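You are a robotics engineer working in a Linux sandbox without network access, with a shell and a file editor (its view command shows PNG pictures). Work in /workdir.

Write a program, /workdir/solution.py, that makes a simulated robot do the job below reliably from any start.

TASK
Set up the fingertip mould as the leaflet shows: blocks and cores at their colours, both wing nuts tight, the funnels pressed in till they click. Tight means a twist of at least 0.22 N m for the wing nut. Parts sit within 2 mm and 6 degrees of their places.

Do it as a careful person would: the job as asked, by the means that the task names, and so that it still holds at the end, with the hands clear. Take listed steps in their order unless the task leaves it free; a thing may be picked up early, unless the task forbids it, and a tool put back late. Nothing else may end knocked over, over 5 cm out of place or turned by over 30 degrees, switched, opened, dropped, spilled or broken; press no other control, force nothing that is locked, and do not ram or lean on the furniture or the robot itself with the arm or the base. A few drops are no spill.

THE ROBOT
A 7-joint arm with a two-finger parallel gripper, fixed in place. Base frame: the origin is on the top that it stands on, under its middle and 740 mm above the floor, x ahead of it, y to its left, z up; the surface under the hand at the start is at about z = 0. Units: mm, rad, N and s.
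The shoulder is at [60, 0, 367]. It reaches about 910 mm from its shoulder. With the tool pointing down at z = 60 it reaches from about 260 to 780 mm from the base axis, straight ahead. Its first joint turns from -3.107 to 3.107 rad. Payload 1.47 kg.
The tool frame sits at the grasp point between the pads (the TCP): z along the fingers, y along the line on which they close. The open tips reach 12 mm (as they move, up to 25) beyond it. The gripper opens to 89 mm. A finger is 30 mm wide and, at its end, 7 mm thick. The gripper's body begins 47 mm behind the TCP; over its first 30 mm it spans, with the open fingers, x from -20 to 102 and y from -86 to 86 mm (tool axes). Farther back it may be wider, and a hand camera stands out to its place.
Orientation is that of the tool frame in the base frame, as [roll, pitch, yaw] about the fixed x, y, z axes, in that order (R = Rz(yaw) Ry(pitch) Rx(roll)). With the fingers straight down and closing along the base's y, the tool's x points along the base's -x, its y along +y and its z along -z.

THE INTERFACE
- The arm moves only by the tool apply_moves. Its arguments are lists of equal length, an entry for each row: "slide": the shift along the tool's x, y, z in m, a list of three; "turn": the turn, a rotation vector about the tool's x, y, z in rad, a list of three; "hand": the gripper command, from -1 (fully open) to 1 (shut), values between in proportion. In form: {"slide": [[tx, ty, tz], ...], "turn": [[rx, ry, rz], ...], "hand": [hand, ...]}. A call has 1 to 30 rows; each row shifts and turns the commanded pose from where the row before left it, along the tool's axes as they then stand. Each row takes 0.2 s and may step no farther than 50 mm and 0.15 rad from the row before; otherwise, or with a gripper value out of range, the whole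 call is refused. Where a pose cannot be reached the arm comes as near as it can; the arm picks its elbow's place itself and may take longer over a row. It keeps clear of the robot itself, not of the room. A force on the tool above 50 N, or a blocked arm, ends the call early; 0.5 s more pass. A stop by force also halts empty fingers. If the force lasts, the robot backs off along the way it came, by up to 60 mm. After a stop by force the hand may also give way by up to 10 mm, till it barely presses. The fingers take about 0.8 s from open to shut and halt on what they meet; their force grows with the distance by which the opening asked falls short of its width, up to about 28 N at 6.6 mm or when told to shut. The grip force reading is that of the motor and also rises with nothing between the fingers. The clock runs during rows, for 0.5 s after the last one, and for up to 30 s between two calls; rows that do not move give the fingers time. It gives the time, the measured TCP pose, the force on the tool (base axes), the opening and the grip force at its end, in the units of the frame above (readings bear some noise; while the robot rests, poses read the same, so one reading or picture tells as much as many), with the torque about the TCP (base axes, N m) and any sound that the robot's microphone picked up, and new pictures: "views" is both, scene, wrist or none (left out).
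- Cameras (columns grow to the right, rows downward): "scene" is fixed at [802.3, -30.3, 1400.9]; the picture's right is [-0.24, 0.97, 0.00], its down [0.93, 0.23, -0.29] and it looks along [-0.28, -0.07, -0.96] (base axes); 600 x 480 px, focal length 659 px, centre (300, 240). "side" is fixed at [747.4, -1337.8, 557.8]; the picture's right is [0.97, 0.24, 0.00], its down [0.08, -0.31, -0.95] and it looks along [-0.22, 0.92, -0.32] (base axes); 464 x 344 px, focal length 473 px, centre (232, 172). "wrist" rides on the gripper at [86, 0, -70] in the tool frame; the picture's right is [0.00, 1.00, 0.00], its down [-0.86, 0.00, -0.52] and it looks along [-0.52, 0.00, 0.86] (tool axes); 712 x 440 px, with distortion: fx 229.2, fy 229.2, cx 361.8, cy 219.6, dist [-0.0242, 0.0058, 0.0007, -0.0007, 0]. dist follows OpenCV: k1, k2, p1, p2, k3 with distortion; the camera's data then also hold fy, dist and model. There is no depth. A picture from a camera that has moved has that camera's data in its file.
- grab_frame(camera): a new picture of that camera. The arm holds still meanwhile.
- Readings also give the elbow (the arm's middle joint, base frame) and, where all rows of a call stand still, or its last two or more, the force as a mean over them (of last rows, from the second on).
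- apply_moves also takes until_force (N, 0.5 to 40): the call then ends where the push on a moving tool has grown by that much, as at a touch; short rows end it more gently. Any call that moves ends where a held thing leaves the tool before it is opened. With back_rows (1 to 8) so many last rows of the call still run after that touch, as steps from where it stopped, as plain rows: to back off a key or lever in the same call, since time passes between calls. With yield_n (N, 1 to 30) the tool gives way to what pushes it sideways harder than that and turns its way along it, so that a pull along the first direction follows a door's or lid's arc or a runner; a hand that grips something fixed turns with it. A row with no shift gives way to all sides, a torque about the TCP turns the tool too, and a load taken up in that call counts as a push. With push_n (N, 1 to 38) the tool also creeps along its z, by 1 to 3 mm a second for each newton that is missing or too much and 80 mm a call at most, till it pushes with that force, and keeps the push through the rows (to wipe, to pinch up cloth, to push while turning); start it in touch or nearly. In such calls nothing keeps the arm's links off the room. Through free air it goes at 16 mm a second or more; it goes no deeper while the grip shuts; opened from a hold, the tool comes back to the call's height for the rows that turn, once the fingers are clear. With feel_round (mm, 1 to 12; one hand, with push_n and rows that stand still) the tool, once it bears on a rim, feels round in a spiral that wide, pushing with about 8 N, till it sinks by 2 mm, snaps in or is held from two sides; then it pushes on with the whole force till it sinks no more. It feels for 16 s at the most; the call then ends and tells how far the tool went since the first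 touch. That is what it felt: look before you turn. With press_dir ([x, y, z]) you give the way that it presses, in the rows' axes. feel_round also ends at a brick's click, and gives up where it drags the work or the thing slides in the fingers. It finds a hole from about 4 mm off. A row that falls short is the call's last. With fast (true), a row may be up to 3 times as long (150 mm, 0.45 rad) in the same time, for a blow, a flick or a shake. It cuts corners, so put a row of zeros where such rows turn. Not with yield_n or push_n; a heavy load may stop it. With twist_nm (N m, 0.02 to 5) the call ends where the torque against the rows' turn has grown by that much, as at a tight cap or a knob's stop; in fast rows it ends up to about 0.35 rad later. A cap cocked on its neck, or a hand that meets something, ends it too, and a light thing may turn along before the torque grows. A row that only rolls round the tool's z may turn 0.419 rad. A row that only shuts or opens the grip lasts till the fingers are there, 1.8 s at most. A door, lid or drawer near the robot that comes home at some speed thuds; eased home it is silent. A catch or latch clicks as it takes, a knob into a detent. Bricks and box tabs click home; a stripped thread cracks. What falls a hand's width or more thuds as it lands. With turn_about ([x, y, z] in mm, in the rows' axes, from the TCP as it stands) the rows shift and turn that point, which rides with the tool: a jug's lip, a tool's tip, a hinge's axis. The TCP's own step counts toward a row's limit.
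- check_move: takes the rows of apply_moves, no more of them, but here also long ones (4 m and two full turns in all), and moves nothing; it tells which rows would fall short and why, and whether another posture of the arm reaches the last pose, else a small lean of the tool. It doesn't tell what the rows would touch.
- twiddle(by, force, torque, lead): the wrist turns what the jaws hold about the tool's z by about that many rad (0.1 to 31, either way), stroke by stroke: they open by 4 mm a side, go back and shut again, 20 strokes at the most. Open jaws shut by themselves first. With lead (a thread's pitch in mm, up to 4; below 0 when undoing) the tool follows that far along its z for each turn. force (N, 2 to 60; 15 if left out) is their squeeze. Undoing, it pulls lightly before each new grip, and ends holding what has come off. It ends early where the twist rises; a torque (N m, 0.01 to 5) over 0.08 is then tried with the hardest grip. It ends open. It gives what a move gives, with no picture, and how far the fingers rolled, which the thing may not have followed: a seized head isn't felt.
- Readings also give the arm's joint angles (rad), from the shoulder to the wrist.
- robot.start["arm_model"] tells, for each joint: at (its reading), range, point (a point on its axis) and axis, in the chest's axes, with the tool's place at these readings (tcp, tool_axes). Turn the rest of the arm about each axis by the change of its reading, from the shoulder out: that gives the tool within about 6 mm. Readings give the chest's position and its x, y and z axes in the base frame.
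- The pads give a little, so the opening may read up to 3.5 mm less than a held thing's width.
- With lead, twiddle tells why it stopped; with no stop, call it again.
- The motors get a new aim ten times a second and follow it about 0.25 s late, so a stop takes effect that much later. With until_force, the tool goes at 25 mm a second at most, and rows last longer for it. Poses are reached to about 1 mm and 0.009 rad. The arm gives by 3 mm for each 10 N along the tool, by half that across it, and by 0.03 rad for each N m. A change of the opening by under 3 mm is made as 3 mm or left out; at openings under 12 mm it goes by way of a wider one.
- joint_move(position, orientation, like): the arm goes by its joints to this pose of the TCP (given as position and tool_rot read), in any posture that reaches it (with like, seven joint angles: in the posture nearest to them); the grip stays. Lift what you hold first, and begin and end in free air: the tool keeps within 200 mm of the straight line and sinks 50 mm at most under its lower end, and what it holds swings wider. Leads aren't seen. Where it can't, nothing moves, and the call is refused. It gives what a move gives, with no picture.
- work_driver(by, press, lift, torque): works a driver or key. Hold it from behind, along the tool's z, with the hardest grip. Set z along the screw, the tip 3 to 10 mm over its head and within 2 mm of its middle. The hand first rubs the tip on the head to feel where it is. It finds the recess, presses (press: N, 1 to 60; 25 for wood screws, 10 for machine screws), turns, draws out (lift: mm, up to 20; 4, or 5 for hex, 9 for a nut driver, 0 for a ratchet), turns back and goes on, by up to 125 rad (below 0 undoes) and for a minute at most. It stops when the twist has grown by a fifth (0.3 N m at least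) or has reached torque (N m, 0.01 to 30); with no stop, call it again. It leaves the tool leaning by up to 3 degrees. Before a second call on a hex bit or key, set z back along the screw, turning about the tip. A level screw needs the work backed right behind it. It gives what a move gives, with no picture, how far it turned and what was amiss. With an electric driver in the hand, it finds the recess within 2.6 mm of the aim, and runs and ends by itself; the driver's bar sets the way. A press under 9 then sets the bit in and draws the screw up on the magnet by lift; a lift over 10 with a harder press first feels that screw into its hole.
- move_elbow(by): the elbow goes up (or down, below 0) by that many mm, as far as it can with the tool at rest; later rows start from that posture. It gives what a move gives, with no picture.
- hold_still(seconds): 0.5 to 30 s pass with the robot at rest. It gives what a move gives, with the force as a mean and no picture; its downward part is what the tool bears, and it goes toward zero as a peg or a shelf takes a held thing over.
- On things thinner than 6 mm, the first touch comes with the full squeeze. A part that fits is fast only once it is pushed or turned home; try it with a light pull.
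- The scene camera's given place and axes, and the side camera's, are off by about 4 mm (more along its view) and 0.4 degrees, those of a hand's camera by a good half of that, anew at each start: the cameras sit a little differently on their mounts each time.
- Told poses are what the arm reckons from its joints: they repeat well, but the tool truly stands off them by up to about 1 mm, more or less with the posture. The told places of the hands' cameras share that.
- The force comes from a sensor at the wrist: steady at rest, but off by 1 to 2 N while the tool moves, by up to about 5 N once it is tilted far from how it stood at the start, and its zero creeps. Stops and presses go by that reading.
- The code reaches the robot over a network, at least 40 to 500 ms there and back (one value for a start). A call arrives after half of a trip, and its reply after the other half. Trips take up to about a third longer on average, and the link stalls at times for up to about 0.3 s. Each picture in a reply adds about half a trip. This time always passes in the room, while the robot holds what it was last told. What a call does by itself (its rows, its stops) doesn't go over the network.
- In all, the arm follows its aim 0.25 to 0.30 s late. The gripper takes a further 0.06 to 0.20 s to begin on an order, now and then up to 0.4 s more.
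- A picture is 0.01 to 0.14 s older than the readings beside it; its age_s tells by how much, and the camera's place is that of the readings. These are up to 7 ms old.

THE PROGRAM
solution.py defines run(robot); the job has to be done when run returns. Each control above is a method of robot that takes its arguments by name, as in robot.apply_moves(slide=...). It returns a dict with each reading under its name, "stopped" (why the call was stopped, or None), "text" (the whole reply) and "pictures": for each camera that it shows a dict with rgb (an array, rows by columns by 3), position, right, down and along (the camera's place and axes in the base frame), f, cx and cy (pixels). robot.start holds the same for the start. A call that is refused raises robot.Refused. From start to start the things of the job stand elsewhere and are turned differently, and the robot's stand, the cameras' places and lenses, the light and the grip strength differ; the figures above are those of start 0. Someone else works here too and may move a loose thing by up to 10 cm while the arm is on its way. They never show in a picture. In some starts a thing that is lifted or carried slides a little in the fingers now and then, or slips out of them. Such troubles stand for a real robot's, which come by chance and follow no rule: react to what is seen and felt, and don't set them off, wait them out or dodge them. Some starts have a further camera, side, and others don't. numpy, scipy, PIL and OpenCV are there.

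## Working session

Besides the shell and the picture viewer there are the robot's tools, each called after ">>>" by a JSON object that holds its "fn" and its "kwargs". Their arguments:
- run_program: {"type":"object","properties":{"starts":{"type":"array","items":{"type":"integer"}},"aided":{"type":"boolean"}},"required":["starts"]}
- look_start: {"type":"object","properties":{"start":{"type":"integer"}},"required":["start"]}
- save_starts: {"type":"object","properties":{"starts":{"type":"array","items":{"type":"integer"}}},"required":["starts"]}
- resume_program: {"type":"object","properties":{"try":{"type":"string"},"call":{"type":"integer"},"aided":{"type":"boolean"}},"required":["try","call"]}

Start 0 reads:
clock: 0.0
position: [432.3, -165.2, 344.4]
tool_rot: [-3.141, 0.0, 3.142]
force: [0.0, 0.0, 0.0]
wrist_torque: [0.0, 0.0, 0.0]
grip_width: 88.9
grasp_force: 0.1
joint angles: [-0.946, -0.25, 0.487, 2.22, 0.127, 1.147, 2.618]
elbow: [64.0, 37.0, 661.8]
chest position: [-0.1, 0.0, 367.0]
chest axes: [[1.0, 0.0, 0.0], [0.0, 1.0, 0.0], [0.0, 0.0, 1.0]]
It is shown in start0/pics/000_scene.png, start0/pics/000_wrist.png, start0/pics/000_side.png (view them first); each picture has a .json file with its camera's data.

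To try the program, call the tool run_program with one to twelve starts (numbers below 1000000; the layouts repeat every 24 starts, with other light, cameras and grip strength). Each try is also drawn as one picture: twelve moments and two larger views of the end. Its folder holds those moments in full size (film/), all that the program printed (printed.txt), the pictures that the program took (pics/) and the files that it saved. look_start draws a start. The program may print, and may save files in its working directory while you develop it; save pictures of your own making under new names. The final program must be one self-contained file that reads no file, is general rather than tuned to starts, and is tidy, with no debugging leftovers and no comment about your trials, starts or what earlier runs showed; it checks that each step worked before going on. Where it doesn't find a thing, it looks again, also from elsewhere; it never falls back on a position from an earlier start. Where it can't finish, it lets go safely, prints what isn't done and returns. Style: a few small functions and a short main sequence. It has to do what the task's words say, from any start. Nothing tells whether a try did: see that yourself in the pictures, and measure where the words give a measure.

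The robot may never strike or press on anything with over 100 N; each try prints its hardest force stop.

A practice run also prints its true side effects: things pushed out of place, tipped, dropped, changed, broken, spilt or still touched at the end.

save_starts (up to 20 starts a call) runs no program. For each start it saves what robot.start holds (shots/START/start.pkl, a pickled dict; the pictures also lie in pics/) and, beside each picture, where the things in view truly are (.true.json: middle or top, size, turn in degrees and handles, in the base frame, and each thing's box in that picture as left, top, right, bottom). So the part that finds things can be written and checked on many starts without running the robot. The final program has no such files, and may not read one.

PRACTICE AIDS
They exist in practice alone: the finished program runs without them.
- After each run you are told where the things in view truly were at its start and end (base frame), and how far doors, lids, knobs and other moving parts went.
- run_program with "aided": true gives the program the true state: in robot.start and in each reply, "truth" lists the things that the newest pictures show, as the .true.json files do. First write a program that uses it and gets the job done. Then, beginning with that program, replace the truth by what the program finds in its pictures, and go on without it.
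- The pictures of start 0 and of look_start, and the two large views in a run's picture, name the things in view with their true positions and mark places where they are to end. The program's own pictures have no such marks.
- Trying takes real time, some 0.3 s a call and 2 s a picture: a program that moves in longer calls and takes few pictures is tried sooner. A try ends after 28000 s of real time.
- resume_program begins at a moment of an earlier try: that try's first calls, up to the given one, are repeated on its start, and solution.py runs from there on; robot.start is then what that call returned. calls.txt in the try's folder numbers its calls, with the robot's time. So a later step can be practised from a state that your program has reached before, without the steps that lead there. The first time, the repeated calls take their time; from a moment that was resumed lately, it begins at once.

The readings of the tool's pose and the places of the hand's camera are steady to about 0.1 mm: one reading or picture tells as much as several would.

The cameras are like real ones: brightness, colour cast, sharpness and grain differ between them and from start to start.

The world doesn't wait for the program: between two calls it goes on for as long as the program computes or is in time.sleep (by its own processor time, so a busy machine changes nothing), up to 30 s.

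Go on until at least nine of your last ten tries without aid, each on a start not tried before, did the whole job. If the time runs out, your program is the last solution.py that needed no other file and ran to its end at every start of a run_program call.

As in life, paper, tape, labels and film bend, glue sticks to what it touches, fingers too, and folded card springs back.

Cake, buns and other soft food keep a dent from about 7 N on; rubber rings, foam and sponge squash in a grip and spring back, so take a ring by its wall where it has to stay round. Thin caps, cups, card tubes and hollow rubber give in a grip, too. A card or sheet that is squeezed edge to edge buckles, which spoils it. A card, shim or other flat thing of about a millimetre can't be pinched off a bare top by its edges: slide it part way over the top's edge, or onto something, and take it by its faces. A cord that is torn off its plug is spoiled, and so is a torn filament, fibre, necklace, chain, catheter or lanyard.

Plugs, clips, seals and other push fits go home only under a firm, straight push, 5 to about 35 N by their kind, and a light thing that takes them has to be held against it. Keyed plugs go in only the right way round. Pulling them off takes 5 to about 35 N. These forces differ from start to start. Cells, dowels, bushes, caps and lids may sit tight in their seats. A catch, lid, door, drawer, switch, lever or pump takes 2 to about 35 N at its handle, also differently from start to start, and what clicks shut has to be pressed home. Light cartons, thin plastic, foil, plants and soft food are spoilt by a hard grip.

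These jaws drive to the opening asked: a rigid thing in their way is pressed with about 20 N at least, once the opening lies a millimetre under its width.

```bash
cd /workdir; ls -laR . | head -50; cat start0/pics/*.json; nproc; python3 -c "import sys, numpy, scipy, cv2; print(sys.version, numpy.__version__, scipy.__version__, cv2.__version__)"
```

```text
.:
total 16
drwxr-xr-x  4 agent agent 4096 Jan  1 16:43 .
drwxr-xr-x 22 root  root  4096 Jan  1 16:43 ..
drwxr-xr-x  2 agent agent 4096 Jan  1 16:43 pics
drwxr-xr-x  3 agent agent 4096 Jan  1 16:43 start0

./pics:
total 8
drwxr-xr-x 2 agent agent 4096 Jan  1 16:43 .
drwxr-xr-x 4 agent agent 4096 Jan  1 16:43 ..

./start0:
total 12
drwxr-xr-x 3 agent agent 4096 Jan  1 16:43 .
drwxr-xr-x 4 agent agent 4096 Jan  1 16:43 ..
drwxr-xr-x 2 agent agent 4096 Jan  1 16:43 pics

./start0/pics:
total 1084
drwxr-xr-x 2 agent agent   4096 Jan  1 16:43 .
drwxr-xr-x 3 agent agent   4096 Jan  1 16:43 ..
-rw-r--r-- 1 agent agent    194 Jan  1  1970 000_scene.json
-rw-r--r-- 1 agent agent 374059 Jan  1  1970 000_scene.png
-rw-r--r-- 1 agent agent    195 Jan  1  1970 000_side.json
-rw-r--r-- 1 agent agent 302262 Jan  1  1970 000_side.png
-rw-r--r-- 1 agent agent    270 Jan  1  1970 000_wrist.json
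-rw-r--r-- 1 agent agent 408683 Jan  1  1970 000_wrist.png
{"position": [802.3, -30.3, 1400.9], "right": [-0.239, 0.971, 0.0], "down": [0.9287, 0.2285, -0.2919], "along": [-0.2835, -0.0698, -0.9564], "f": 659.4, "cx": 300.0, "cy": 240.0, "age_s": 0.037}{"position": [747.4, -1337.8, 557.8], "right": [0.9718, 0.236, 0.0], "down": [0.0752, -0.3095, -0.9479], "along": [-0.2237, 0.9212, -0.3185], "f": 472.6, "cx": 232.0, "cy": 172.0, "age_s": 0.031}{"position": [346.5, -165.9, 414.4], "right": [-0.0017, 1.0, 0.0001], "down": [0.8556, 0.0013, 0.5176], "along": [0.5176, 0.001, -0.8556], "f": 229.2, "cx": 361.8, "cy": 219.6, "fy": 229.2, "dist": [-0.0242, 0.0058, 0.0007, -0.0007, 0], "model": "radial", "age_s": 0.04}2
3.13.15 (main, Aug  5 2026, 12:25:43) [GCC 15.3.0] 2.3.5 1.16.1 4.12.0
```

View /workdir/start0/pics/000_scene.png

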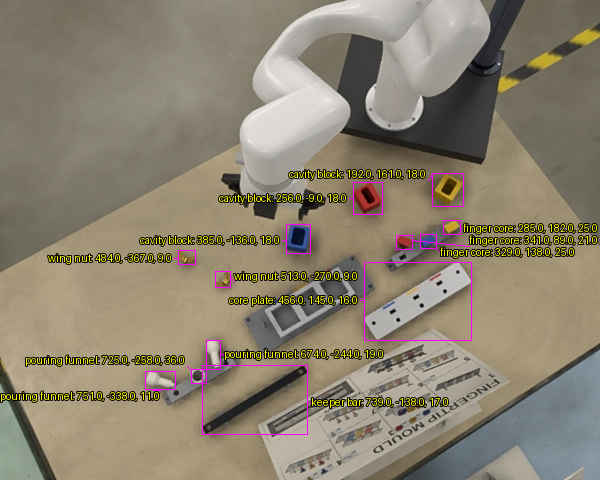

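View /workdir/start0/pics/000_wrist.png

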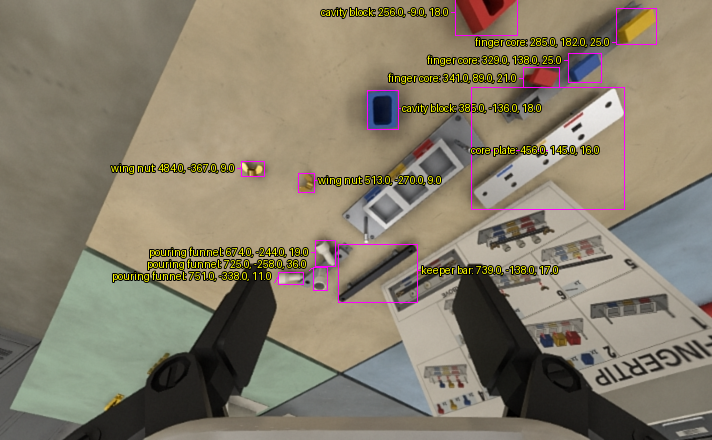

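View /workdir/start0/pics/000_side.png

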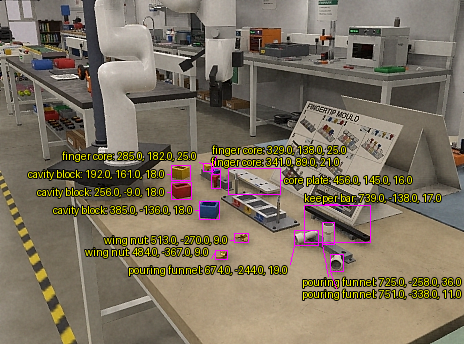

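>>> {"fn": "save_starts", "kwargs": {"starts": [0,1,2,3,4,5,6,7,8,9,10,11]}}

```text
shots/0: start.pkl, pics/000_scene.true.json, pics/000_wrist.true.json, pics/000_side.true.json
shots/1: start.pkl, pics/000_scene.true.json, pics/000_wrist.true.json, pics/000_side.true.json
shots/2: start.pkl, pics/000_scene.true.json, pics/000_wrist.true.json, pics/000_side.true.json
shots/3: start.pkl, pics/000_scene.true.json, pics/000_wrist.true.json, pics/000_side.true.json
shots/4: start.pkl, pics/000_scene.true.json, pics/000_wrist.true.json, pics/000_side.true.json
shots/5: start.pkl, pics/000_scene.true.json, pics/000_wrist.true.json, pics/000_side.true.json
shots/6: start.pkl, pics/000_scene.true.json, pics/000_wrist.true.json, pics/000_side.true.json
shots/7: start.pkl, pics/000_scene.true.json, pics/000_wrist.true.json, pics/000_side.true.json
shots/8: start.pkl, pics/000_scene.true.json, pics/000_wrist.true.json, pics/000_side.true.json
shots/9: start.pkl, pics/000_scene.true.json, pics/000_wrist.true.json, pics/000_side.true.json
shots/10: start.pkl, pics/000_scene.true.json, pics/000_wrist.true.json, pics/000_side.true.json
shots/11: start.pkl, pics/000_scene.true.json, pics/000_wrist.true.json, pics/000_side.true.json
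```

>>> {"fn": "look_start", "kwargs": {"start": 1}}

```text
clock: 0.0
position: [370.0, -278.6, 376.0]
tool_rot: [-3.138, -0.002, -3.14]
force: [0.0, 0.0, 0.0]
wrist_torque: [0.0, 0.0, 0.0]
grip_width: 88.8
grasp_force: 0.0
joint angles: [-0.656, -0.206, -0.066, 2.117, -0.019, 1.229, 2.424]
elbow: [51.0, 1.9, 665.1]
chest position: [-0.0, 0.1, 367.1]
chest axes: [[1.0, -0.0002, 0.0], [0.0002, 1.0, 0.0], [0.0, 0.0, 1.0]]
pictures: runs/002_start1/pics/000_scene.png, runs/002_start1/pics/000_wrist.png, runs/002_start1/pics/000_side.png
```

```bash
cd /workdir; ls -R shots/0 runs | head -50; cat shots/0/pics/000_scene.true.json; python3 -c "
import pickle
d=pickle.load(open('shots/0/start.pkl','rb'))
for k,v in d.items():
    if k=='pictures':
        for c,p in v.items(): print(c,{a:(b if a!='rgb' else b.shape) for a,b in p.items()})
    else: print(k,v)
"
```

```text
runs:
002_start1

runs/002_start1:
pics

runs/002_start1/pics:
000_scene.json
000_scene.png
000_side.json
000_side.png
000_wrist.json
000_wrist.png

shots/0:
pics
start.pkl

shots/0/pics:
000_scene.json
000_scene.png
000_scene.true.json
000_side.json
000_side.png
000_side.true.json
000_wrist.json
000_wrist.png
000_wrist.true.json
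{"time_s": 0.0, "things": [{"name": "cavity block", "centre": [256.0, -9.0, 18.0], "size": [44.0, 50.0, 36.0], "yaw": -48.0, "tilt": 0, "foot_top_z": [0.0, 36.0], "box": [353, 182, 382, 214]}, {"name": "finger core", "centre": [341.0, 89.0, 21.0], "size": [30.0, 18.0, 42.0], "yaw": 79.0, "tilt": 0, "foot_top_z": [0.0, 42.0], "box": [396, 235, 412, 249]}, {"name": "cavity block", "centre": [192.0, 161.0, 18.0], "size": [44.0, 50.0, 36.0], "yaw": 71.0, "tilt": 0, "foot_top_z": [0.0, 36.0], "box": [432, 173, 463, 206]}, {"name": "finger core", "centre": [285.0, 182.0, 25.0], "size": [30.0, 18.0, 42.0], "yaw": -45.0, "tilt": 0, "foot_top_z": [4.0, 46.0], "box": [443, 220, 460, 234]}, {"name": "cavity block", "centre": [385.0, -136.0, 18.0], "size": [44.0, 50.0, 36.0], "yaw": 93.0, "tilt": 0, "foot_top_z": [0.0, 36.0], "box": [286, 224, 310, 253]}, {"name": "finger core", "centre": [329.0, 138.0, 25.0], "size": [30.0, 18.0, 42.0], "yaw": -45.0, "tilt": 0, "foot_top_z": [4.0, 46.0], "box": [420, 234, 436, 248]}, {"name": "core plate", "centre": [456.0, 145.0, 16.0], "size": [244.0, 54.0, 8.0], "yaw": -45.0, "tilt": 0, "foot_top_z": [12.0, 20.0], "box": [364, 262, 471, 340]}, {"name": "keeper bar", "centre": [739.0, -138.0, 17.0], "size": [240.0, 18.0, 10.0], "yaw": -45.0, "tilt": 0, "foot_top_z": [12.0, 22.0], "box": [202, 365, 307, 434]}, {"name": "wing nut", "centre": [513.0, -270.0, 9.0], "size": [40.0, 17.0, 22.0], "yaw": -25.0, "tilt": 90, "foot_top_z": [0.0, 17.0], "box": [215, 271, 230, 287]}, {"name": "wing nut", "centre": [484.0, -367.0, 9.0], "size": [40.0, 17.0, 22.0], "yaw": -100.0, "tilt": 90, "foot_top_z": [0.0, 17.0], "box": [178, 250, 195, 264]}, {"name": "pouring funnel", "centre": [674.0, -244.0, 19.0], "size": [27.0, 27.0, 57.0], "yaw": -96.0, "tilt": 103, "foot_top_z":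 [-4.0, 42.0], "box": [206, 340, 220, 369]}, {"name": "pouring funnel", "centre": [725.0, -258.0, 36.0], "size": [27.0, 27.0, 57.0], "yaw": -45.0, "tilt": 0, "foot_top_z": [7.0, 64.0], "box": [191, 369, 206, 383]}, {"name": "pouring funnel", "centre": [751.0, -338.0, 11.0], "size": [27.0, 27.0, 57.0], "yaw": 35.0, "tilt": 81, "foot_top_z": [-9.0, 31.0], "box": [145, 371, 175, 389]}]}stopped None
text clock: 0.0
position: [432.3, -165.2, 344.4]
tool_rot: [-3.141, 0.0, 3.142]
force: [0.0, 0.0, 0.0]
wrist_torque: [0.0, 0.0, 0.0]
grip_width: 88.9
grasp_force: 0.1
joint angles: [-0.946, -0.25, 0.487, 2.22, 0.127, 1.147, 2.618]
elbow: [64.0, 37.0, 661.8]
chest position: [-0.1, 0.0, 367.0]
chest axes: [[1.0, 0.0, 0.0], [0.0, 1.0, 0.0], [0.0, 0.0, 1.0]]
clock 0.0
position [432.3, -165.2, 344.4]
tool_rot [-3.141, 0.0, 3.142]
force [0.0, 0.0, 0.0]
wrist_torque [0.0, 0.0, 0.0]
grip_width 88.9
grasp_force 0.1
joint angles [-0.946, -0.25, 0.487, 2.22, 0.127, 1.147, 2.618]
elbow [64.0, 37.0, 661.8]
chest position [-0.1, 0.0, 367.0]
chest axes [[1.0, 0.0, 0.0], [0.0, 1.0, 0.0], [0.0, 0.0, 1.0]]
scene {'position': array([ 802.3,  -30.3, 1400.9]), 'right': array([-0.239,  0.971,  0.   ]), 'down': array([ 0.9287,  0.2285, -0.2919]), 'along': array([-0.2835, -0.0698, -0.9564]), 'f': 659.4, 'cx': 300.0, 'cy': 240.0, 'age_s': 0.037, 'rgb': (480, 600, 3)}
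wrist {'position': array([ 346.5, -165.9,  414.4]), 'right': array([-1.7e-03,  1.0e+00,  1.0e-04]), 'down': array([0.8556, 0.0013, 0.5176]), 'along': array([ 0.5176,  0.001 , -0.8556]), 'f': 229.2, 'cx': 361.8, 'cy': 219.6, 'fy': 229.2, 'dist': array([-0.0242,  0.0058,  0.0007, -0.0007,  0.    ]), 'model': 'radial', 'age_s': 0.04, 'rgb': (440, 712, 3)}
side {'position': array([  747.4, -1337.8,   557.8]), 'right': array([0.9718, 0.236 , 0.    ]), 'down': array([ 0.0752, -0.3095, -0.9479]), 'along': array([-0.2237,  0.9212, -0.3185]), 'f': 472.6, 'cx': 232.0, 'cy': 172.0, 'age_s': 0.031, 'rgb': (344, 464, 3)}
arm_model {'at': [-0.94597, -0.24941, 0.4873, 2.22006, 0.12689, 1.14581, 2.61747], 'range': [[-3.05433, 3.05433], [-2.02458, 2.05949], [-3.05433, 3.05433], [-0.05236, 3.15905], [-3.05433, 3.05433], [-1.65806, 3.10669], [-3.05433, 3.05433]], 'point': [[60.0, 0.0, 0.0], [60.0, 0.0, 0.0], [17.7, 58.6, 284.0], [63.9, 36.6, 295.4], [366.4, -127.0, 224.3], [366.4, -127.0, 224.3], [432.2, -165.1, 127.3]], 'axis': [[0.0, 0.0, 1.0], [0.8111, 0.5849, 0.0], [-0.1443, 0.2002, 0.9691], [0.4514, 0.8848, -0.1155], [0.7887, -0.4561, -0.4122], [0.5006, 0.8657, -0.0002], [0.0, -0.0002, -1.0]], 'slides': [False, False, False, False, False, False, False], 'tcp': [432.2, -165.1, -22.5], 'tool_axes': [[-1.0, 0.0002, 0.0], [0.0002, 1.0, -0.0002], [0.0, -0.0002, -1.0]]}
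```

View /workdir/runs/002_start1/pics/000_scene.png

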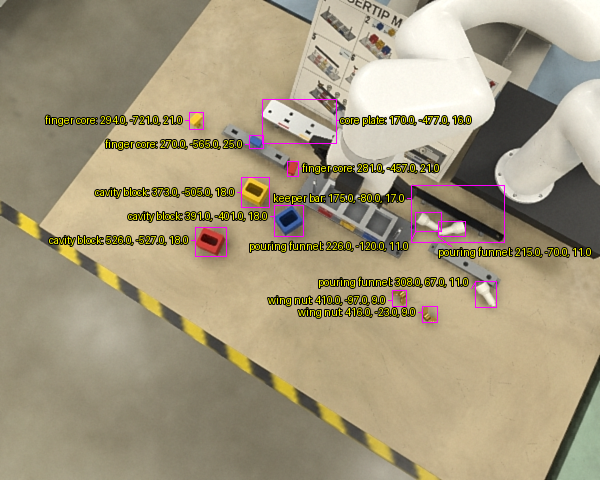

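>>> {"fn": "save_starts", "kwargs": {"starts": [12,13,14,15,16,17,18,19,20,21,22,23]}}

```text
shots/12: start.pkl, pics/000_scene.true.json, pics/000_wrist.true.json, pics/000_side.true.json
shots/13: start.pkl, pics/000_scene.true.json, pics/000_wrist.true.json, pics/000_side.true.json
shots/14: start.pkl, pics/000_scene.true.json, pics/000_wrist.true.json, pics/000_side.true.json
shots/15: start.pkl, pics/000_scene.true.json, pics/000_wrist.true.json, pics/000_side.true.json
shots/16: start.pkl, pics/000_scene.true.json, pics/000_wrist.true.json, pics/000_side.true.json
shots/17: start.pkl, pics/000_scene.true.json, pics/000_wrist.true.json, pics/000_side.true.json
shots/18: start.pkl, pics/000_scene.true.json, pics/000_wrist.true.json, pics/000_side.true.json
shots/19: start.pkl, pics/000_scene.true.json, pics/000_wrist.true.json, pics/000_side.true.json
shots/20: start.pkl, pics/000_scene.true.json, pics/000_wrist.true.json, pics/000_side.true.json
shots/21: start.pkl, pics/000_scene.true.json, pics/000_wrist.true.json, pics/000_side.true.json
shots/22: start.pkl, pics/000_scene.true.json, pics/000_wrist.true.json, pics/000_side.true.json
shots/23: start.pkl, pics/000_scene.true.json, pics/000_wrist.true.json, pics/000_side.true.json
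```

```bash
cd /workdir; mkdir -p dev view; cat > dev/montage.py <<'E'
import pickle, numpy as np, cv2, sys
for g in range(4):
    ims=[]
    for s in range(g*6,g*6+6):
        d=pickle.load(open(f'shots/{s}/start.pkl','rb'))
        im=d['pictures']['scene']['rgb'].copy()
        im=cv2.resize(im,(600,480))
        cv2.putText(im,str(s)+' '+str(d['pictures']['scene']['rgb'].shape[:2])+str(list(d['pictures'])),(5,20),0,0.5,(255,0,0),1)
        ims.append(im)
    m=np.vstack([np.hstack(ims[:3]),np.hstack(ims[3:])])
    cv2.imwrite(f'view/m{g}.png',m[...,::-1])
E
python3 dev/montage.py
```

```text
(no output)
```

View /workdir/view/m0.png

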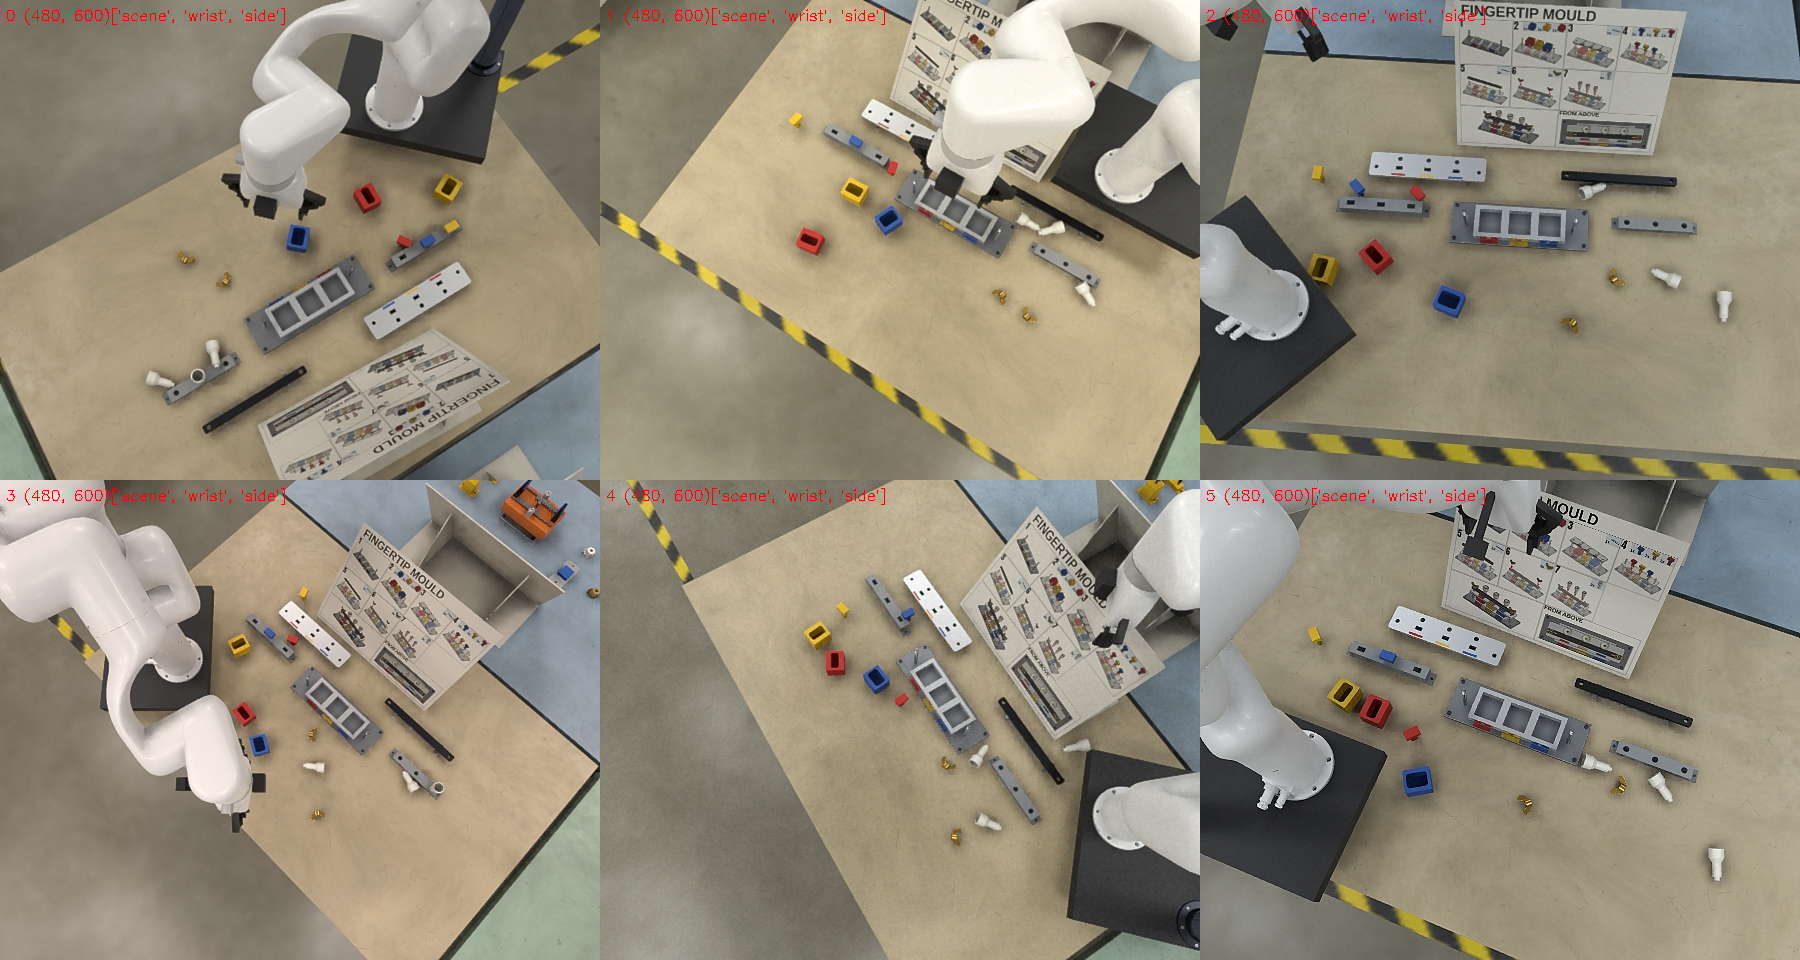

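View /workdir/view/m1.png

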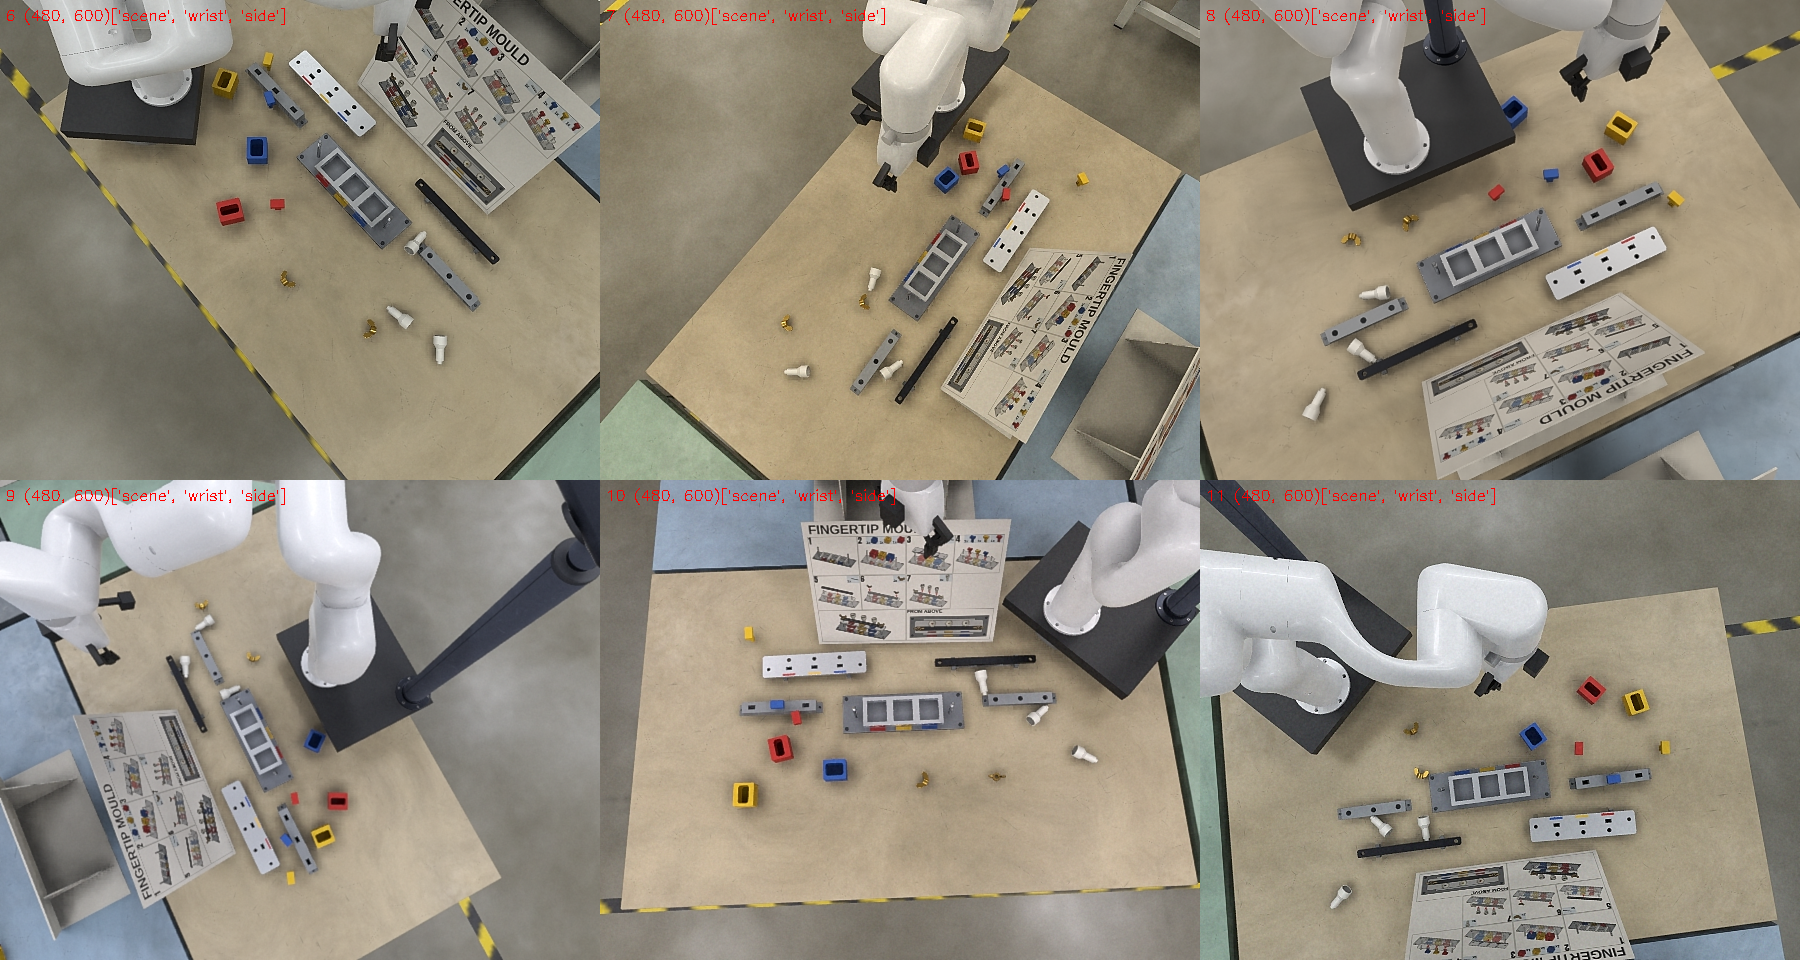

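```bash
cd /workdir; cat > dev/lst.py <<'E'
import pickle, json, glob, numpy as np
for s in range(24):
    d=pickle.load(open(f'shots/{s}/start.pkl','rb'))
    T={}
    for f in glob.glob(f'shots/{s}/pics/*.true.json'):
        for t in json.load(open(f))['things']:
            T[(t['name'],tuple(t['centre']))]=t
    print(s,d['position'],list(d['pictures']), d['pictures']['wrist']['f'])
    if s<6:
      for k in sorted(T):
        t=T[k]; print('   ',t['name'],t['centre'],t['size'],t['yaw'],t['tilt'], {a:b for a,b in t.items() if a not in('name','centre','size','yaw','tilt','box')})
    else:
      print('    ',[(k[0][:6],T[k]['tilt']) for k in sorted(T) if k[0][:4] in ('fing','wing','pour') or T[k]['tilt']], len(T))
E
python3 dev/lst.py
```

```text
0 [432.3, -165.2, 344.4] ['scene', 'wrist', 'side'] 229.2
    cavity block [192.0, 161.0, 18.0] [44.0, 50.0, 36.0] 71.0 0 {'foot_top_z': [0.0, 36.0]}
    cavity block [256.0, -9.0, 18.0] [44.0, 50.0, 36.0] -48.0 0 {'foot_top_z': [0.0, 36.0]}
    cavity block [385.0, -136.0, 18.0] [44.0, 50.0, 36.0] 93.0 0 {'foot_top_z': [0.0, 36.0]}
    core plate [456.0, 145.0, 16.0] [244.0, 54.0, 8.0] -45.0 0 {'foot_top_z': [12.0, 20.0]}
    finger core [285.0, 182.0, 25.0] [30.0, 18.0, 42.0] -45.0 0 {'foot_top_z': [4.0, 46.0]}
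    finger core [329.0, 138.0, 25.0] [30.0, 18.0, 42.0] -45.0 0 {'foot_top_z': [4.0, 46.0]}
    finger core [341.0, 89.0, 21.0] [30.0, 18.0, 42.0] 79.0 0 {'foot_top_z': [0.0, 42.0]}
    keeper bar [739.0, -138.0, 17.0] [240.0, 18.0, 10.0] -45.0 0 {'foot_top_z': [12.0, 22.0]}
    pouring funnel [674.0, -244.0, 19.0] [27.0, 27.0, 57.0] -96.0 103 {'foot_top_z': [-4.0, 42.0]}
    pouring funnel [725.0, -258.0, 36.0] [27.0, 27.0, 57.0] -45.0 0 {'foot_top_z': [7.0, 64.0]}
    pouring funnel [751.0, -338.0, 11.0] [27.0, 27.0, 57.0] 35.0 81 {'foot_top_z': [-9.0, 31.0]}
    wing nut [484.0, -367.0, 9.0] [40.0, 17.0, 22.0] -100.0 90 {'foot_top_z': [0.0, 17.0]}
    wing nut [513.0, -270.0, 9.0] [40.0, 17.0, 22.0] -25.0 90 {'foot_top_z': [0.0, 17.0]}
1 [370.0, -278.6, 376.0] ['scene', 'wrist', 'side'] 229.2
    cavity block [373.0, -505.0, 18.0] [44.0, 50.0, 36.0] 3.0 0 {'foot_top_z': [0.0, 36.0]}
    cavity block [391.0, -401.0, 18.0] [44.0, 50.0, 36.0] -114.0 0 {'foot_top_z': [0.0, 36.0]}
    cavity block [526.0, -527.0, 18.0] [44.0, 50.0, 36.0] -172.0 0 {'foot_top_z': [0.0, 36.0]}
    core plate [170.0, -477.0, 16.0] [244.0, 54.0, 8.0] 90.0 0 {'foot_top_z': [12.0, 20.0]}
    finger core [270.0, -565.0, 25.0] [30.0, 18.0, 42.0] 90.0 0 {'foot_top_z': [4.0, 46.0]}
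    finger core [281.0, -457.0, 21.0] [30.0, 18.0, 42.0] -166.0 0 {'foot_top_z': [0.0, 42.0]}
    finger core [294.0, -721.0, 21.0] [30.0, 18.0, 42.0] -10.0 0 {'foot_top_z': [0.0, 42.0]}
    keeper bar [175.0, -80.0, 17.0] [240.0, 18.0, 10.0] 90.0 0 {'foot_top_z': [12.0, 22.0]}
    pouring funnel [215.0, -70.0, 11.0] [27.0, 27.0, 57.0] 52.0 81 {'foot_top_z': [-12.0, 34.0]}
    pouring funnel [226.0, -120.0, 11.0] [27.0, 27.0, 57.0] 143.0 81 {'foot_top_z': [-9.0, 31.0]}
    pouring funnel [308.0, 67.0, 11.0] [27.0, 27.0, 57.0] 137.0 81 {'foot_top_z': [-11.0, 34.0]}
    wing nut [410.0, -97.0, 9.0] [40.0, 17.0, 22.0] 69.0 90 {'foot_top_z': [0.0, 17.0]}
    wing nut [416.0, -23.0, 9.0] [40.0, 17.0, 22.0] -112.0 90 {'foot_top_z': [0.0, 17.0]}
2 [369.6, 206.3, 383.9] ['scene', 'wrist', 'side'] 229.2
    cavity block [159.0, 33.0, 18.0] [44.0, 50.0, 36.0] -54.0 0 {'foot_top_z': [0.0, 36.0]}
    cavity block [254.0, -15.0, 18.0] [44.0, 50.0, 36.0] 2.0 0 {'foot_top_z': [0.0, 36.0]}
    cavity block [307.0, -181.0, 18.0] [44.0, 50.0, 36.0] 27.0 0 {'foot_top_z': [0.0, 36.0]}
    core plate [456.0, 74.0, 16.0] [244.0, 54.0, 8.0] -45.0 0 {'foot_top_z': [12.0, 20.0]}
    finger core [272.0, 204.0, 21.0] [30.0, 18.0, 42.0] 44.0 0 {'foot_top_z': [0.0, 42.0]}
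    finger core [315.0, 125.0, 21.0] [30.0, 18.0, 42.0] 90.0 0 {'foot_top_z': [0.0, 42.0]}
    finger core [399.0, 33.0, 21.0] [30.0, 18.0, 42.0] 90.0 0 {'foot_top_z': [0.0, 42.0]}
    keeper bar [739.0, -209.0, 17.0] [240.0, 18.0, 10.0] -45.0 0 {'foot_top_z': [12.0, 22.0]}
    pouring funnel [660.0, -418.0, 11.0] [27.0, 27.0, 57.0] 147.0 81 {'foot_top_z': [-8.0, 31.0]}
    pouring funnel [685.0, -191.0, 11.0] [27.0, 27.0, 57.0] -108.0 81 {'foot_top_z': [-10.0, 32.0]}
    pouring funnel [701.0, -534.0, 11.0] [27.0, 27.0, 57.0] -65.0 81 {'foot_top_z': [-11.0, 34.0]}
    wing nut [455.0, -366.0, 9.0] [40.0, 17.0, 22.0] -81.0 90 {'foot_top_z': [0.0, 17.0]}
    wing nut [585.0, -356.0, 9.0] [40.0, 17.0, 22.0] 80.0 90 {'foot_top_z': [0.0, 17.0]}
3 [259.3, -340.8, 283.1] ['scene', 'wrist', 'side'] 229.2
    cavity block [205.0, 73.0, 18.0] [44.0, 50.0, 36.0] -62.0 0 {'foot_top_z': [0.0, 36.0]}
    cavity block [224.0, -129.0, 18.0] [44.0, 50.0, 36.0] -142.0 0 {'foot_top_z': [0.0, 36.0]}
    cavity block [268.0, -215.0, 18.0] [44.0, 50.0, 36.0] -165.0 0 {'foot_top_z': [0.0, 36.0]}
    core plate [421.0, 110.0, 16.0] [244.0, 54.0, 8.0] -45.0 0 {'foot_top_z': [12.0, 20.0]}
    finger core [293.0, 103.0, 25.0] [30.0, 18.0, 42.0] -45.0 0 {'foot_top_z': [4.0, 46.0]}
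    finger core [358.0, 85.0, 21.0] [30.0, 18.0, 42.0] -23.0 0 {'foot_top_z': [0.0, 42.0]}
    finger core [391.0, 230.0, 21.0] [30.0, 18.0, 42.0] -118.0 0 {'foot_top_z': [0.0, 42.0]}
    keeper bar [704.0, -173.0, 17.0] [240.0, 18.0, 10.0] -45.0 0 {'foot_top_z': [12.0, 22.0]}
    pouring funnel [414.0, -273.0, 11.0] [27.0, 27.0, 57.0] -113.0 81 {'foot_top_z': [-11.0, 34.0]}
    pouring funnel [670.0, -313.0, 11.0] [27.0, 27.0, 57.0] 64.0 81 {'foot_top_z': [-9.0, 31.0]}
    pouring funnel [730.0, -334.0, 36.0] [27.0, 27.0, 57.0] -45.0 0 {'foot_top_z': [7.0, 64.0]}
    wing nut [413.0, -184.0, 9.0] [40.0, 17.0, 22.0] 78.0 90 {'foot_top_z': [0.0, 17.0]}
    wing nut [423.0, -401.0, 9.0] [40.0, 17.0, 22.0] 14.0 90 {'foot_top_z': [0.0, 17.0]}
4 [216.6, -316.7, 301.9] ['scene', 'wrist', 'side'] 229.2
    cavity block [637.0, -207.0, 18.0] [44.0, 50.0, 36.0] -130.0 0 {'foot_top_z': [0.0, 36.0]}
    cavity block [745.0, -227.0, 18.0] [44.0, 50.0, 36.0] 16.0 0 {'foot_top_z': [0.0, 36.0]}
    cavity block [806.0, -287.0, 18.0] [44.0, 50.0, 36.0] 141.0 0 {'foot_top_z': [0.0, 36.0]}
    core plate [534.0, -428.0, 16.0] [244.0, 54.0, 8.0] 135.0 0 {'foot_top_z': [12.0, 20.0]}
    finger core [565.0, -166.0, 21.0] [30.0, 18.0, 42.0] 50.0 0 {'foot_top_z': [0.0, 42.0]}
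    finger core [601.0, -390.0, 21.0] [30.0, 18.0, 42.0] 44.0 0 {'foot_top_z': [0.0, 42.0]}
    finger core [762.0, -365.0, 21.0] [30.0, 18.0, 42.0] -34.0 0 {'foot_top_z': [0.0, 42.0]}
    keeper bar [251.0, -145.0, 17.0] [240.0, 18.0, 10.0] 135.0 0 {'foot_top_z': [12.0, 22.0]}
    leaflet [77.0, -602.0, 133.0] [420.0, 193.0, 265.0] -45.0 0 {'foot_top_z': [0.0, 265.0]}
    leaflet [267.0, -380.0, 133.0] [420.0, 193.0, 265.0] 133.0 0 {'foot_top_z': [0.0, 265.0]}
    pouring funnel [143.0, -154.0, 11.0] [27.0, 27.0, 57.0] -57.0 81 {'foot_top_z': [-12.0, 35.0]}
    pouring funnel [310.0, 64.0, 11.0] [27.0, 27.0, 57.0] -160.0 81 {'foot_top_z': [-8.0, 30.0]}
    pouring funnel [357.0, -85.0, 11.0] [27.0, 27.0, 57.0] -23.0 81 {'foot_top_z': [-7.0, 30.0]}
    wing nut [376.0, 110.0, 9.0] [40.0, 17.0, 22.0] -83.0 90 {'foot_top_z': [0.0, 17.0]}
    wing nut [427.0, -46.0, 9.0] [40.0, 17.0, 22.0] -26.0 90 {'foot_top_z': [0.0, 17.0]}
5 [453.2, -229.2, 377.1] ['scene', 'wrist', 'side'] 229.2
    cavity block [123.0, -190.0, 18.0] [44.0, 50.0, 36.0] 32.0 0 {'foot_top_z': [0.0, 36.0]}
    cavity block [221.0, -56.0, 18.0] [44.0, 50.0, 36.0] -91.0 0 {'foot_top_z': [0.0, 36.0]}
    cavity block [230.0, 15.0, 18.0] [44.0, 50.0, 36.0] -101.0 0 {'foot_top_z': [0.0, 36.0]}
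    core plate [425.0, -120.0, 16.0] [244.0, 54.0, 8.0] -90.0 0 {'foot_top_z': [12.0, 20.0]}
    finger core [202.0, -144.0, 21.0] [30.0, 18.0, 42.0] -41.0 0 {'foot_top_z': [0.0, 42.0]}
    finger core [321.0, 125.0, 21.0] [30.0, 18.0, 42.0] -133.0 0 {'foot_top_z': [0.0, 42.0]}
    finger core [330.0, -35.0, 25.0] [30.0, 18.0, 42.0] -90.0 0 {'foot_top_z': [4.0, 46.0]}
    keeper bar [425.0, -520.0, 17.0] [240.0, 18.0, 10.0] -90.0 0 {'foot_top_z': [12.0, 22.0]}
    leaflet [578.0, -291.0, 133.0] [420.0, 193.0, 265.0] -92.0 0 {'foot_top_z': [0.0, 265.0]}
    pouring funnel [183.0, -756.0, 11.0] [27.0, 27.0, 57.0] -144.0 81 {'foot_top_z': [-7.0, 30.0]}
    pouring funnel [280.0, -495.0, 11.0] [27.0, 27.0, 57.0] 174.0 81 {'foot_top_z': [-12.0, 35.0]}
    pouring funnel [282.0, -625.0, 11.0] [27.0, 27.0, 57.0] -113.0 81 {'foot_top_z': [-7.0, 30.0]}
    wing nut [160.0, -394.0, 9.0] [40.0, 17.0, 22.0] -138.0 90 {'foot_top_z': [0.0, 17.0]}
    wing nut [257.0, -548.0, 9.0] [40.0, 17.0, 22.0] 167.0 90 {'foot_top_z': [0.0, 17.0]}
6 [499.0, 11.8, 292.8] ['scene', 'wrist', 'side'] 229.2
     [('finger', 0), ('finger', 0), ('finger', 0), ('pourin', 81), ('pourin', 81), ('pourin', 81), ('wing n', 90), ('wing n', 90)] 14
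7 [183.8, -337.0, 371.6] ['scene', 'wrist', 'side'] 229.2
     [('finger', 0), ('finger', 0), ('finger', 0), ('pourin', 81), ('pourin', 81), ('pourin', 81), ('wing n', 90), ('wing n', 90)] 13
8 [212.1, 329.5, 333.7] ['scene', 'wrist', 'side'] 229.2
     [('finger', 0), ('finger', 0), ('finger', 0), ('pourin', 81), ('pourin', 81), ('pourin', 81), ('wing n', 90), ('wing n', 90)] 13
9 [485.3, -200.5, 320.4] ['scene', 'wrist', 'side'] 229.2
     [('finger', 0), ('finger', 0), ('finger', 0), ('pourin', 84), ('pourin', 81), ('pourin', 81), ('wing n', 90), ('wing n', 90)] 14
10 [299.9, -279.1, 366.1] ['scene', 'wrist', 'side'] 229.2
     [('finger', 0), ('finger', 0), ('finger', 0), ('pourin', 81), ('pourin', 81), ('pourin', 81), ('wing n', 0), ('wing n', 90)] 15
11 [391.2, 247.9, 384.0] ['scene', 'wrist', 'side'] 229.2
     [('finger', 0), ('finger', 0), ('finger', 0), ('pourin', 81), ('pourin', 81), ('pourin', 81), ('wing n', 90), ('wing n', 90)] 13
12 [435.3, 308.5, 297.7] ['scene', 'wrist', 'side'] 229.2
     [('finger', 0), ('finger', 0), ('finger', 0), ('pourin', 81), ('pourin', 81), ('pourin', 81), ('wing n', 90), ('wing n', 90)] 14
13 [459.6, -53.4, 346.3] ['scene', 'wrist', 'side'] 229.2
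     [('finger', 0), ('finger', 0), ('finger', 0), ('pourin', 0), ('pourin', 81), ('pourin', 81), ('wing n', 90), ('wing n', 90)] 14
14 [434.7, -17.2, 299.5] ['scene', 'wrist', 'side'] 229.2
     [('finger', 0), ('finger', 0), ('finger', 0), ('pourin', 81), ('pourin', 81), ('pourin', 81), ('wing n', 90), ('wing n', 90)] 14
15 [398.0, -235.9, 344.3] ['scene', 'wrist', 'side'] 229.2
     [('finger', 0), ('finger', 0), ('finger', 0), ('pourin', 81), ('pourin', 81), ('pourin', 68), ('wing n', 90), ('wing n', 0)] 14
16 [359.1, -333.5, 316.6] ['scene', 'wrist', 'side'] 229.2
     [('finger', 0), ('finger', 0), ('finger', 0), ('pourin', 81), ('pourin', 0), ('pourin', 81), ('wing n', 90), ('wing n', 90)] 13
17 [309.7, -298.1, 303.4] ['scene', 'wrist', 'side'] 229.2
     [('finger', 0), ('finger', 0), ('finger', 0), ('pourin', 81), ('pourin', 102), ('pourin', 81), ('wing n', 90), ('wing n', 90)] 13
18 [385.5, -325.3, 353.2] ['scene', 'wrist', 'side'] 229.2
     [('finger', 0), ('finger', 0), ('finger', 0), ('pourin', 81), ('pourin', 81), ('pourin', 81), ('wing n', 90), ('wing n', 90)] 15
19 [332.9, -335.7, 304.9] ['scene', 'wrist', 'side'] 229.2
     [('finger', 0), ('finger', 0), ('finger', 0), ('pourin', 81), ('pourin', 81), ('pourin', 81), ('wing n', 90), ('wing n', 90)] 13
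20 [344.5, 363.9, 289.5] ['scene', 'wrist', 'side'] 229.2
     [('finger', 0), ('finger', 80), ('finger', 0), ('pourin', 102), ('pourin', 81), ('pourin', 81), ('wing n', 90), ('wing n', 90)] 14
21 [399.0, -30.7, 353.9] ['scene', 'wrist', 'side'] 229.2
     [('finger', 0), ('finger', 0), ('finger', 0), ('pourin', 81), ('pourin', 81), ('pourin', 81), ('wing n', 90), ('wing n', 90)] 14
22 [279.2, -232.3, 321.4] ['scene', 'wrist', 'side'] 229.2
     [('finger', 0), ('finger', 74), ('finger', 0), ('pourin', 0), ('pourin', 81), ('pourin', 81), ('wing n', 90), ('wing n', 90)] 14
23 [456.6, 77.9, 276.5] ['scene', 'wrist', 'side'] 229.2
     [('finger', 0), ('finger', 0), ('finger', 0), ('pourin', 81), ('pourin', 81), ('pourin', 105), ('wing n', 90), ('wing n', 90)] 14
```

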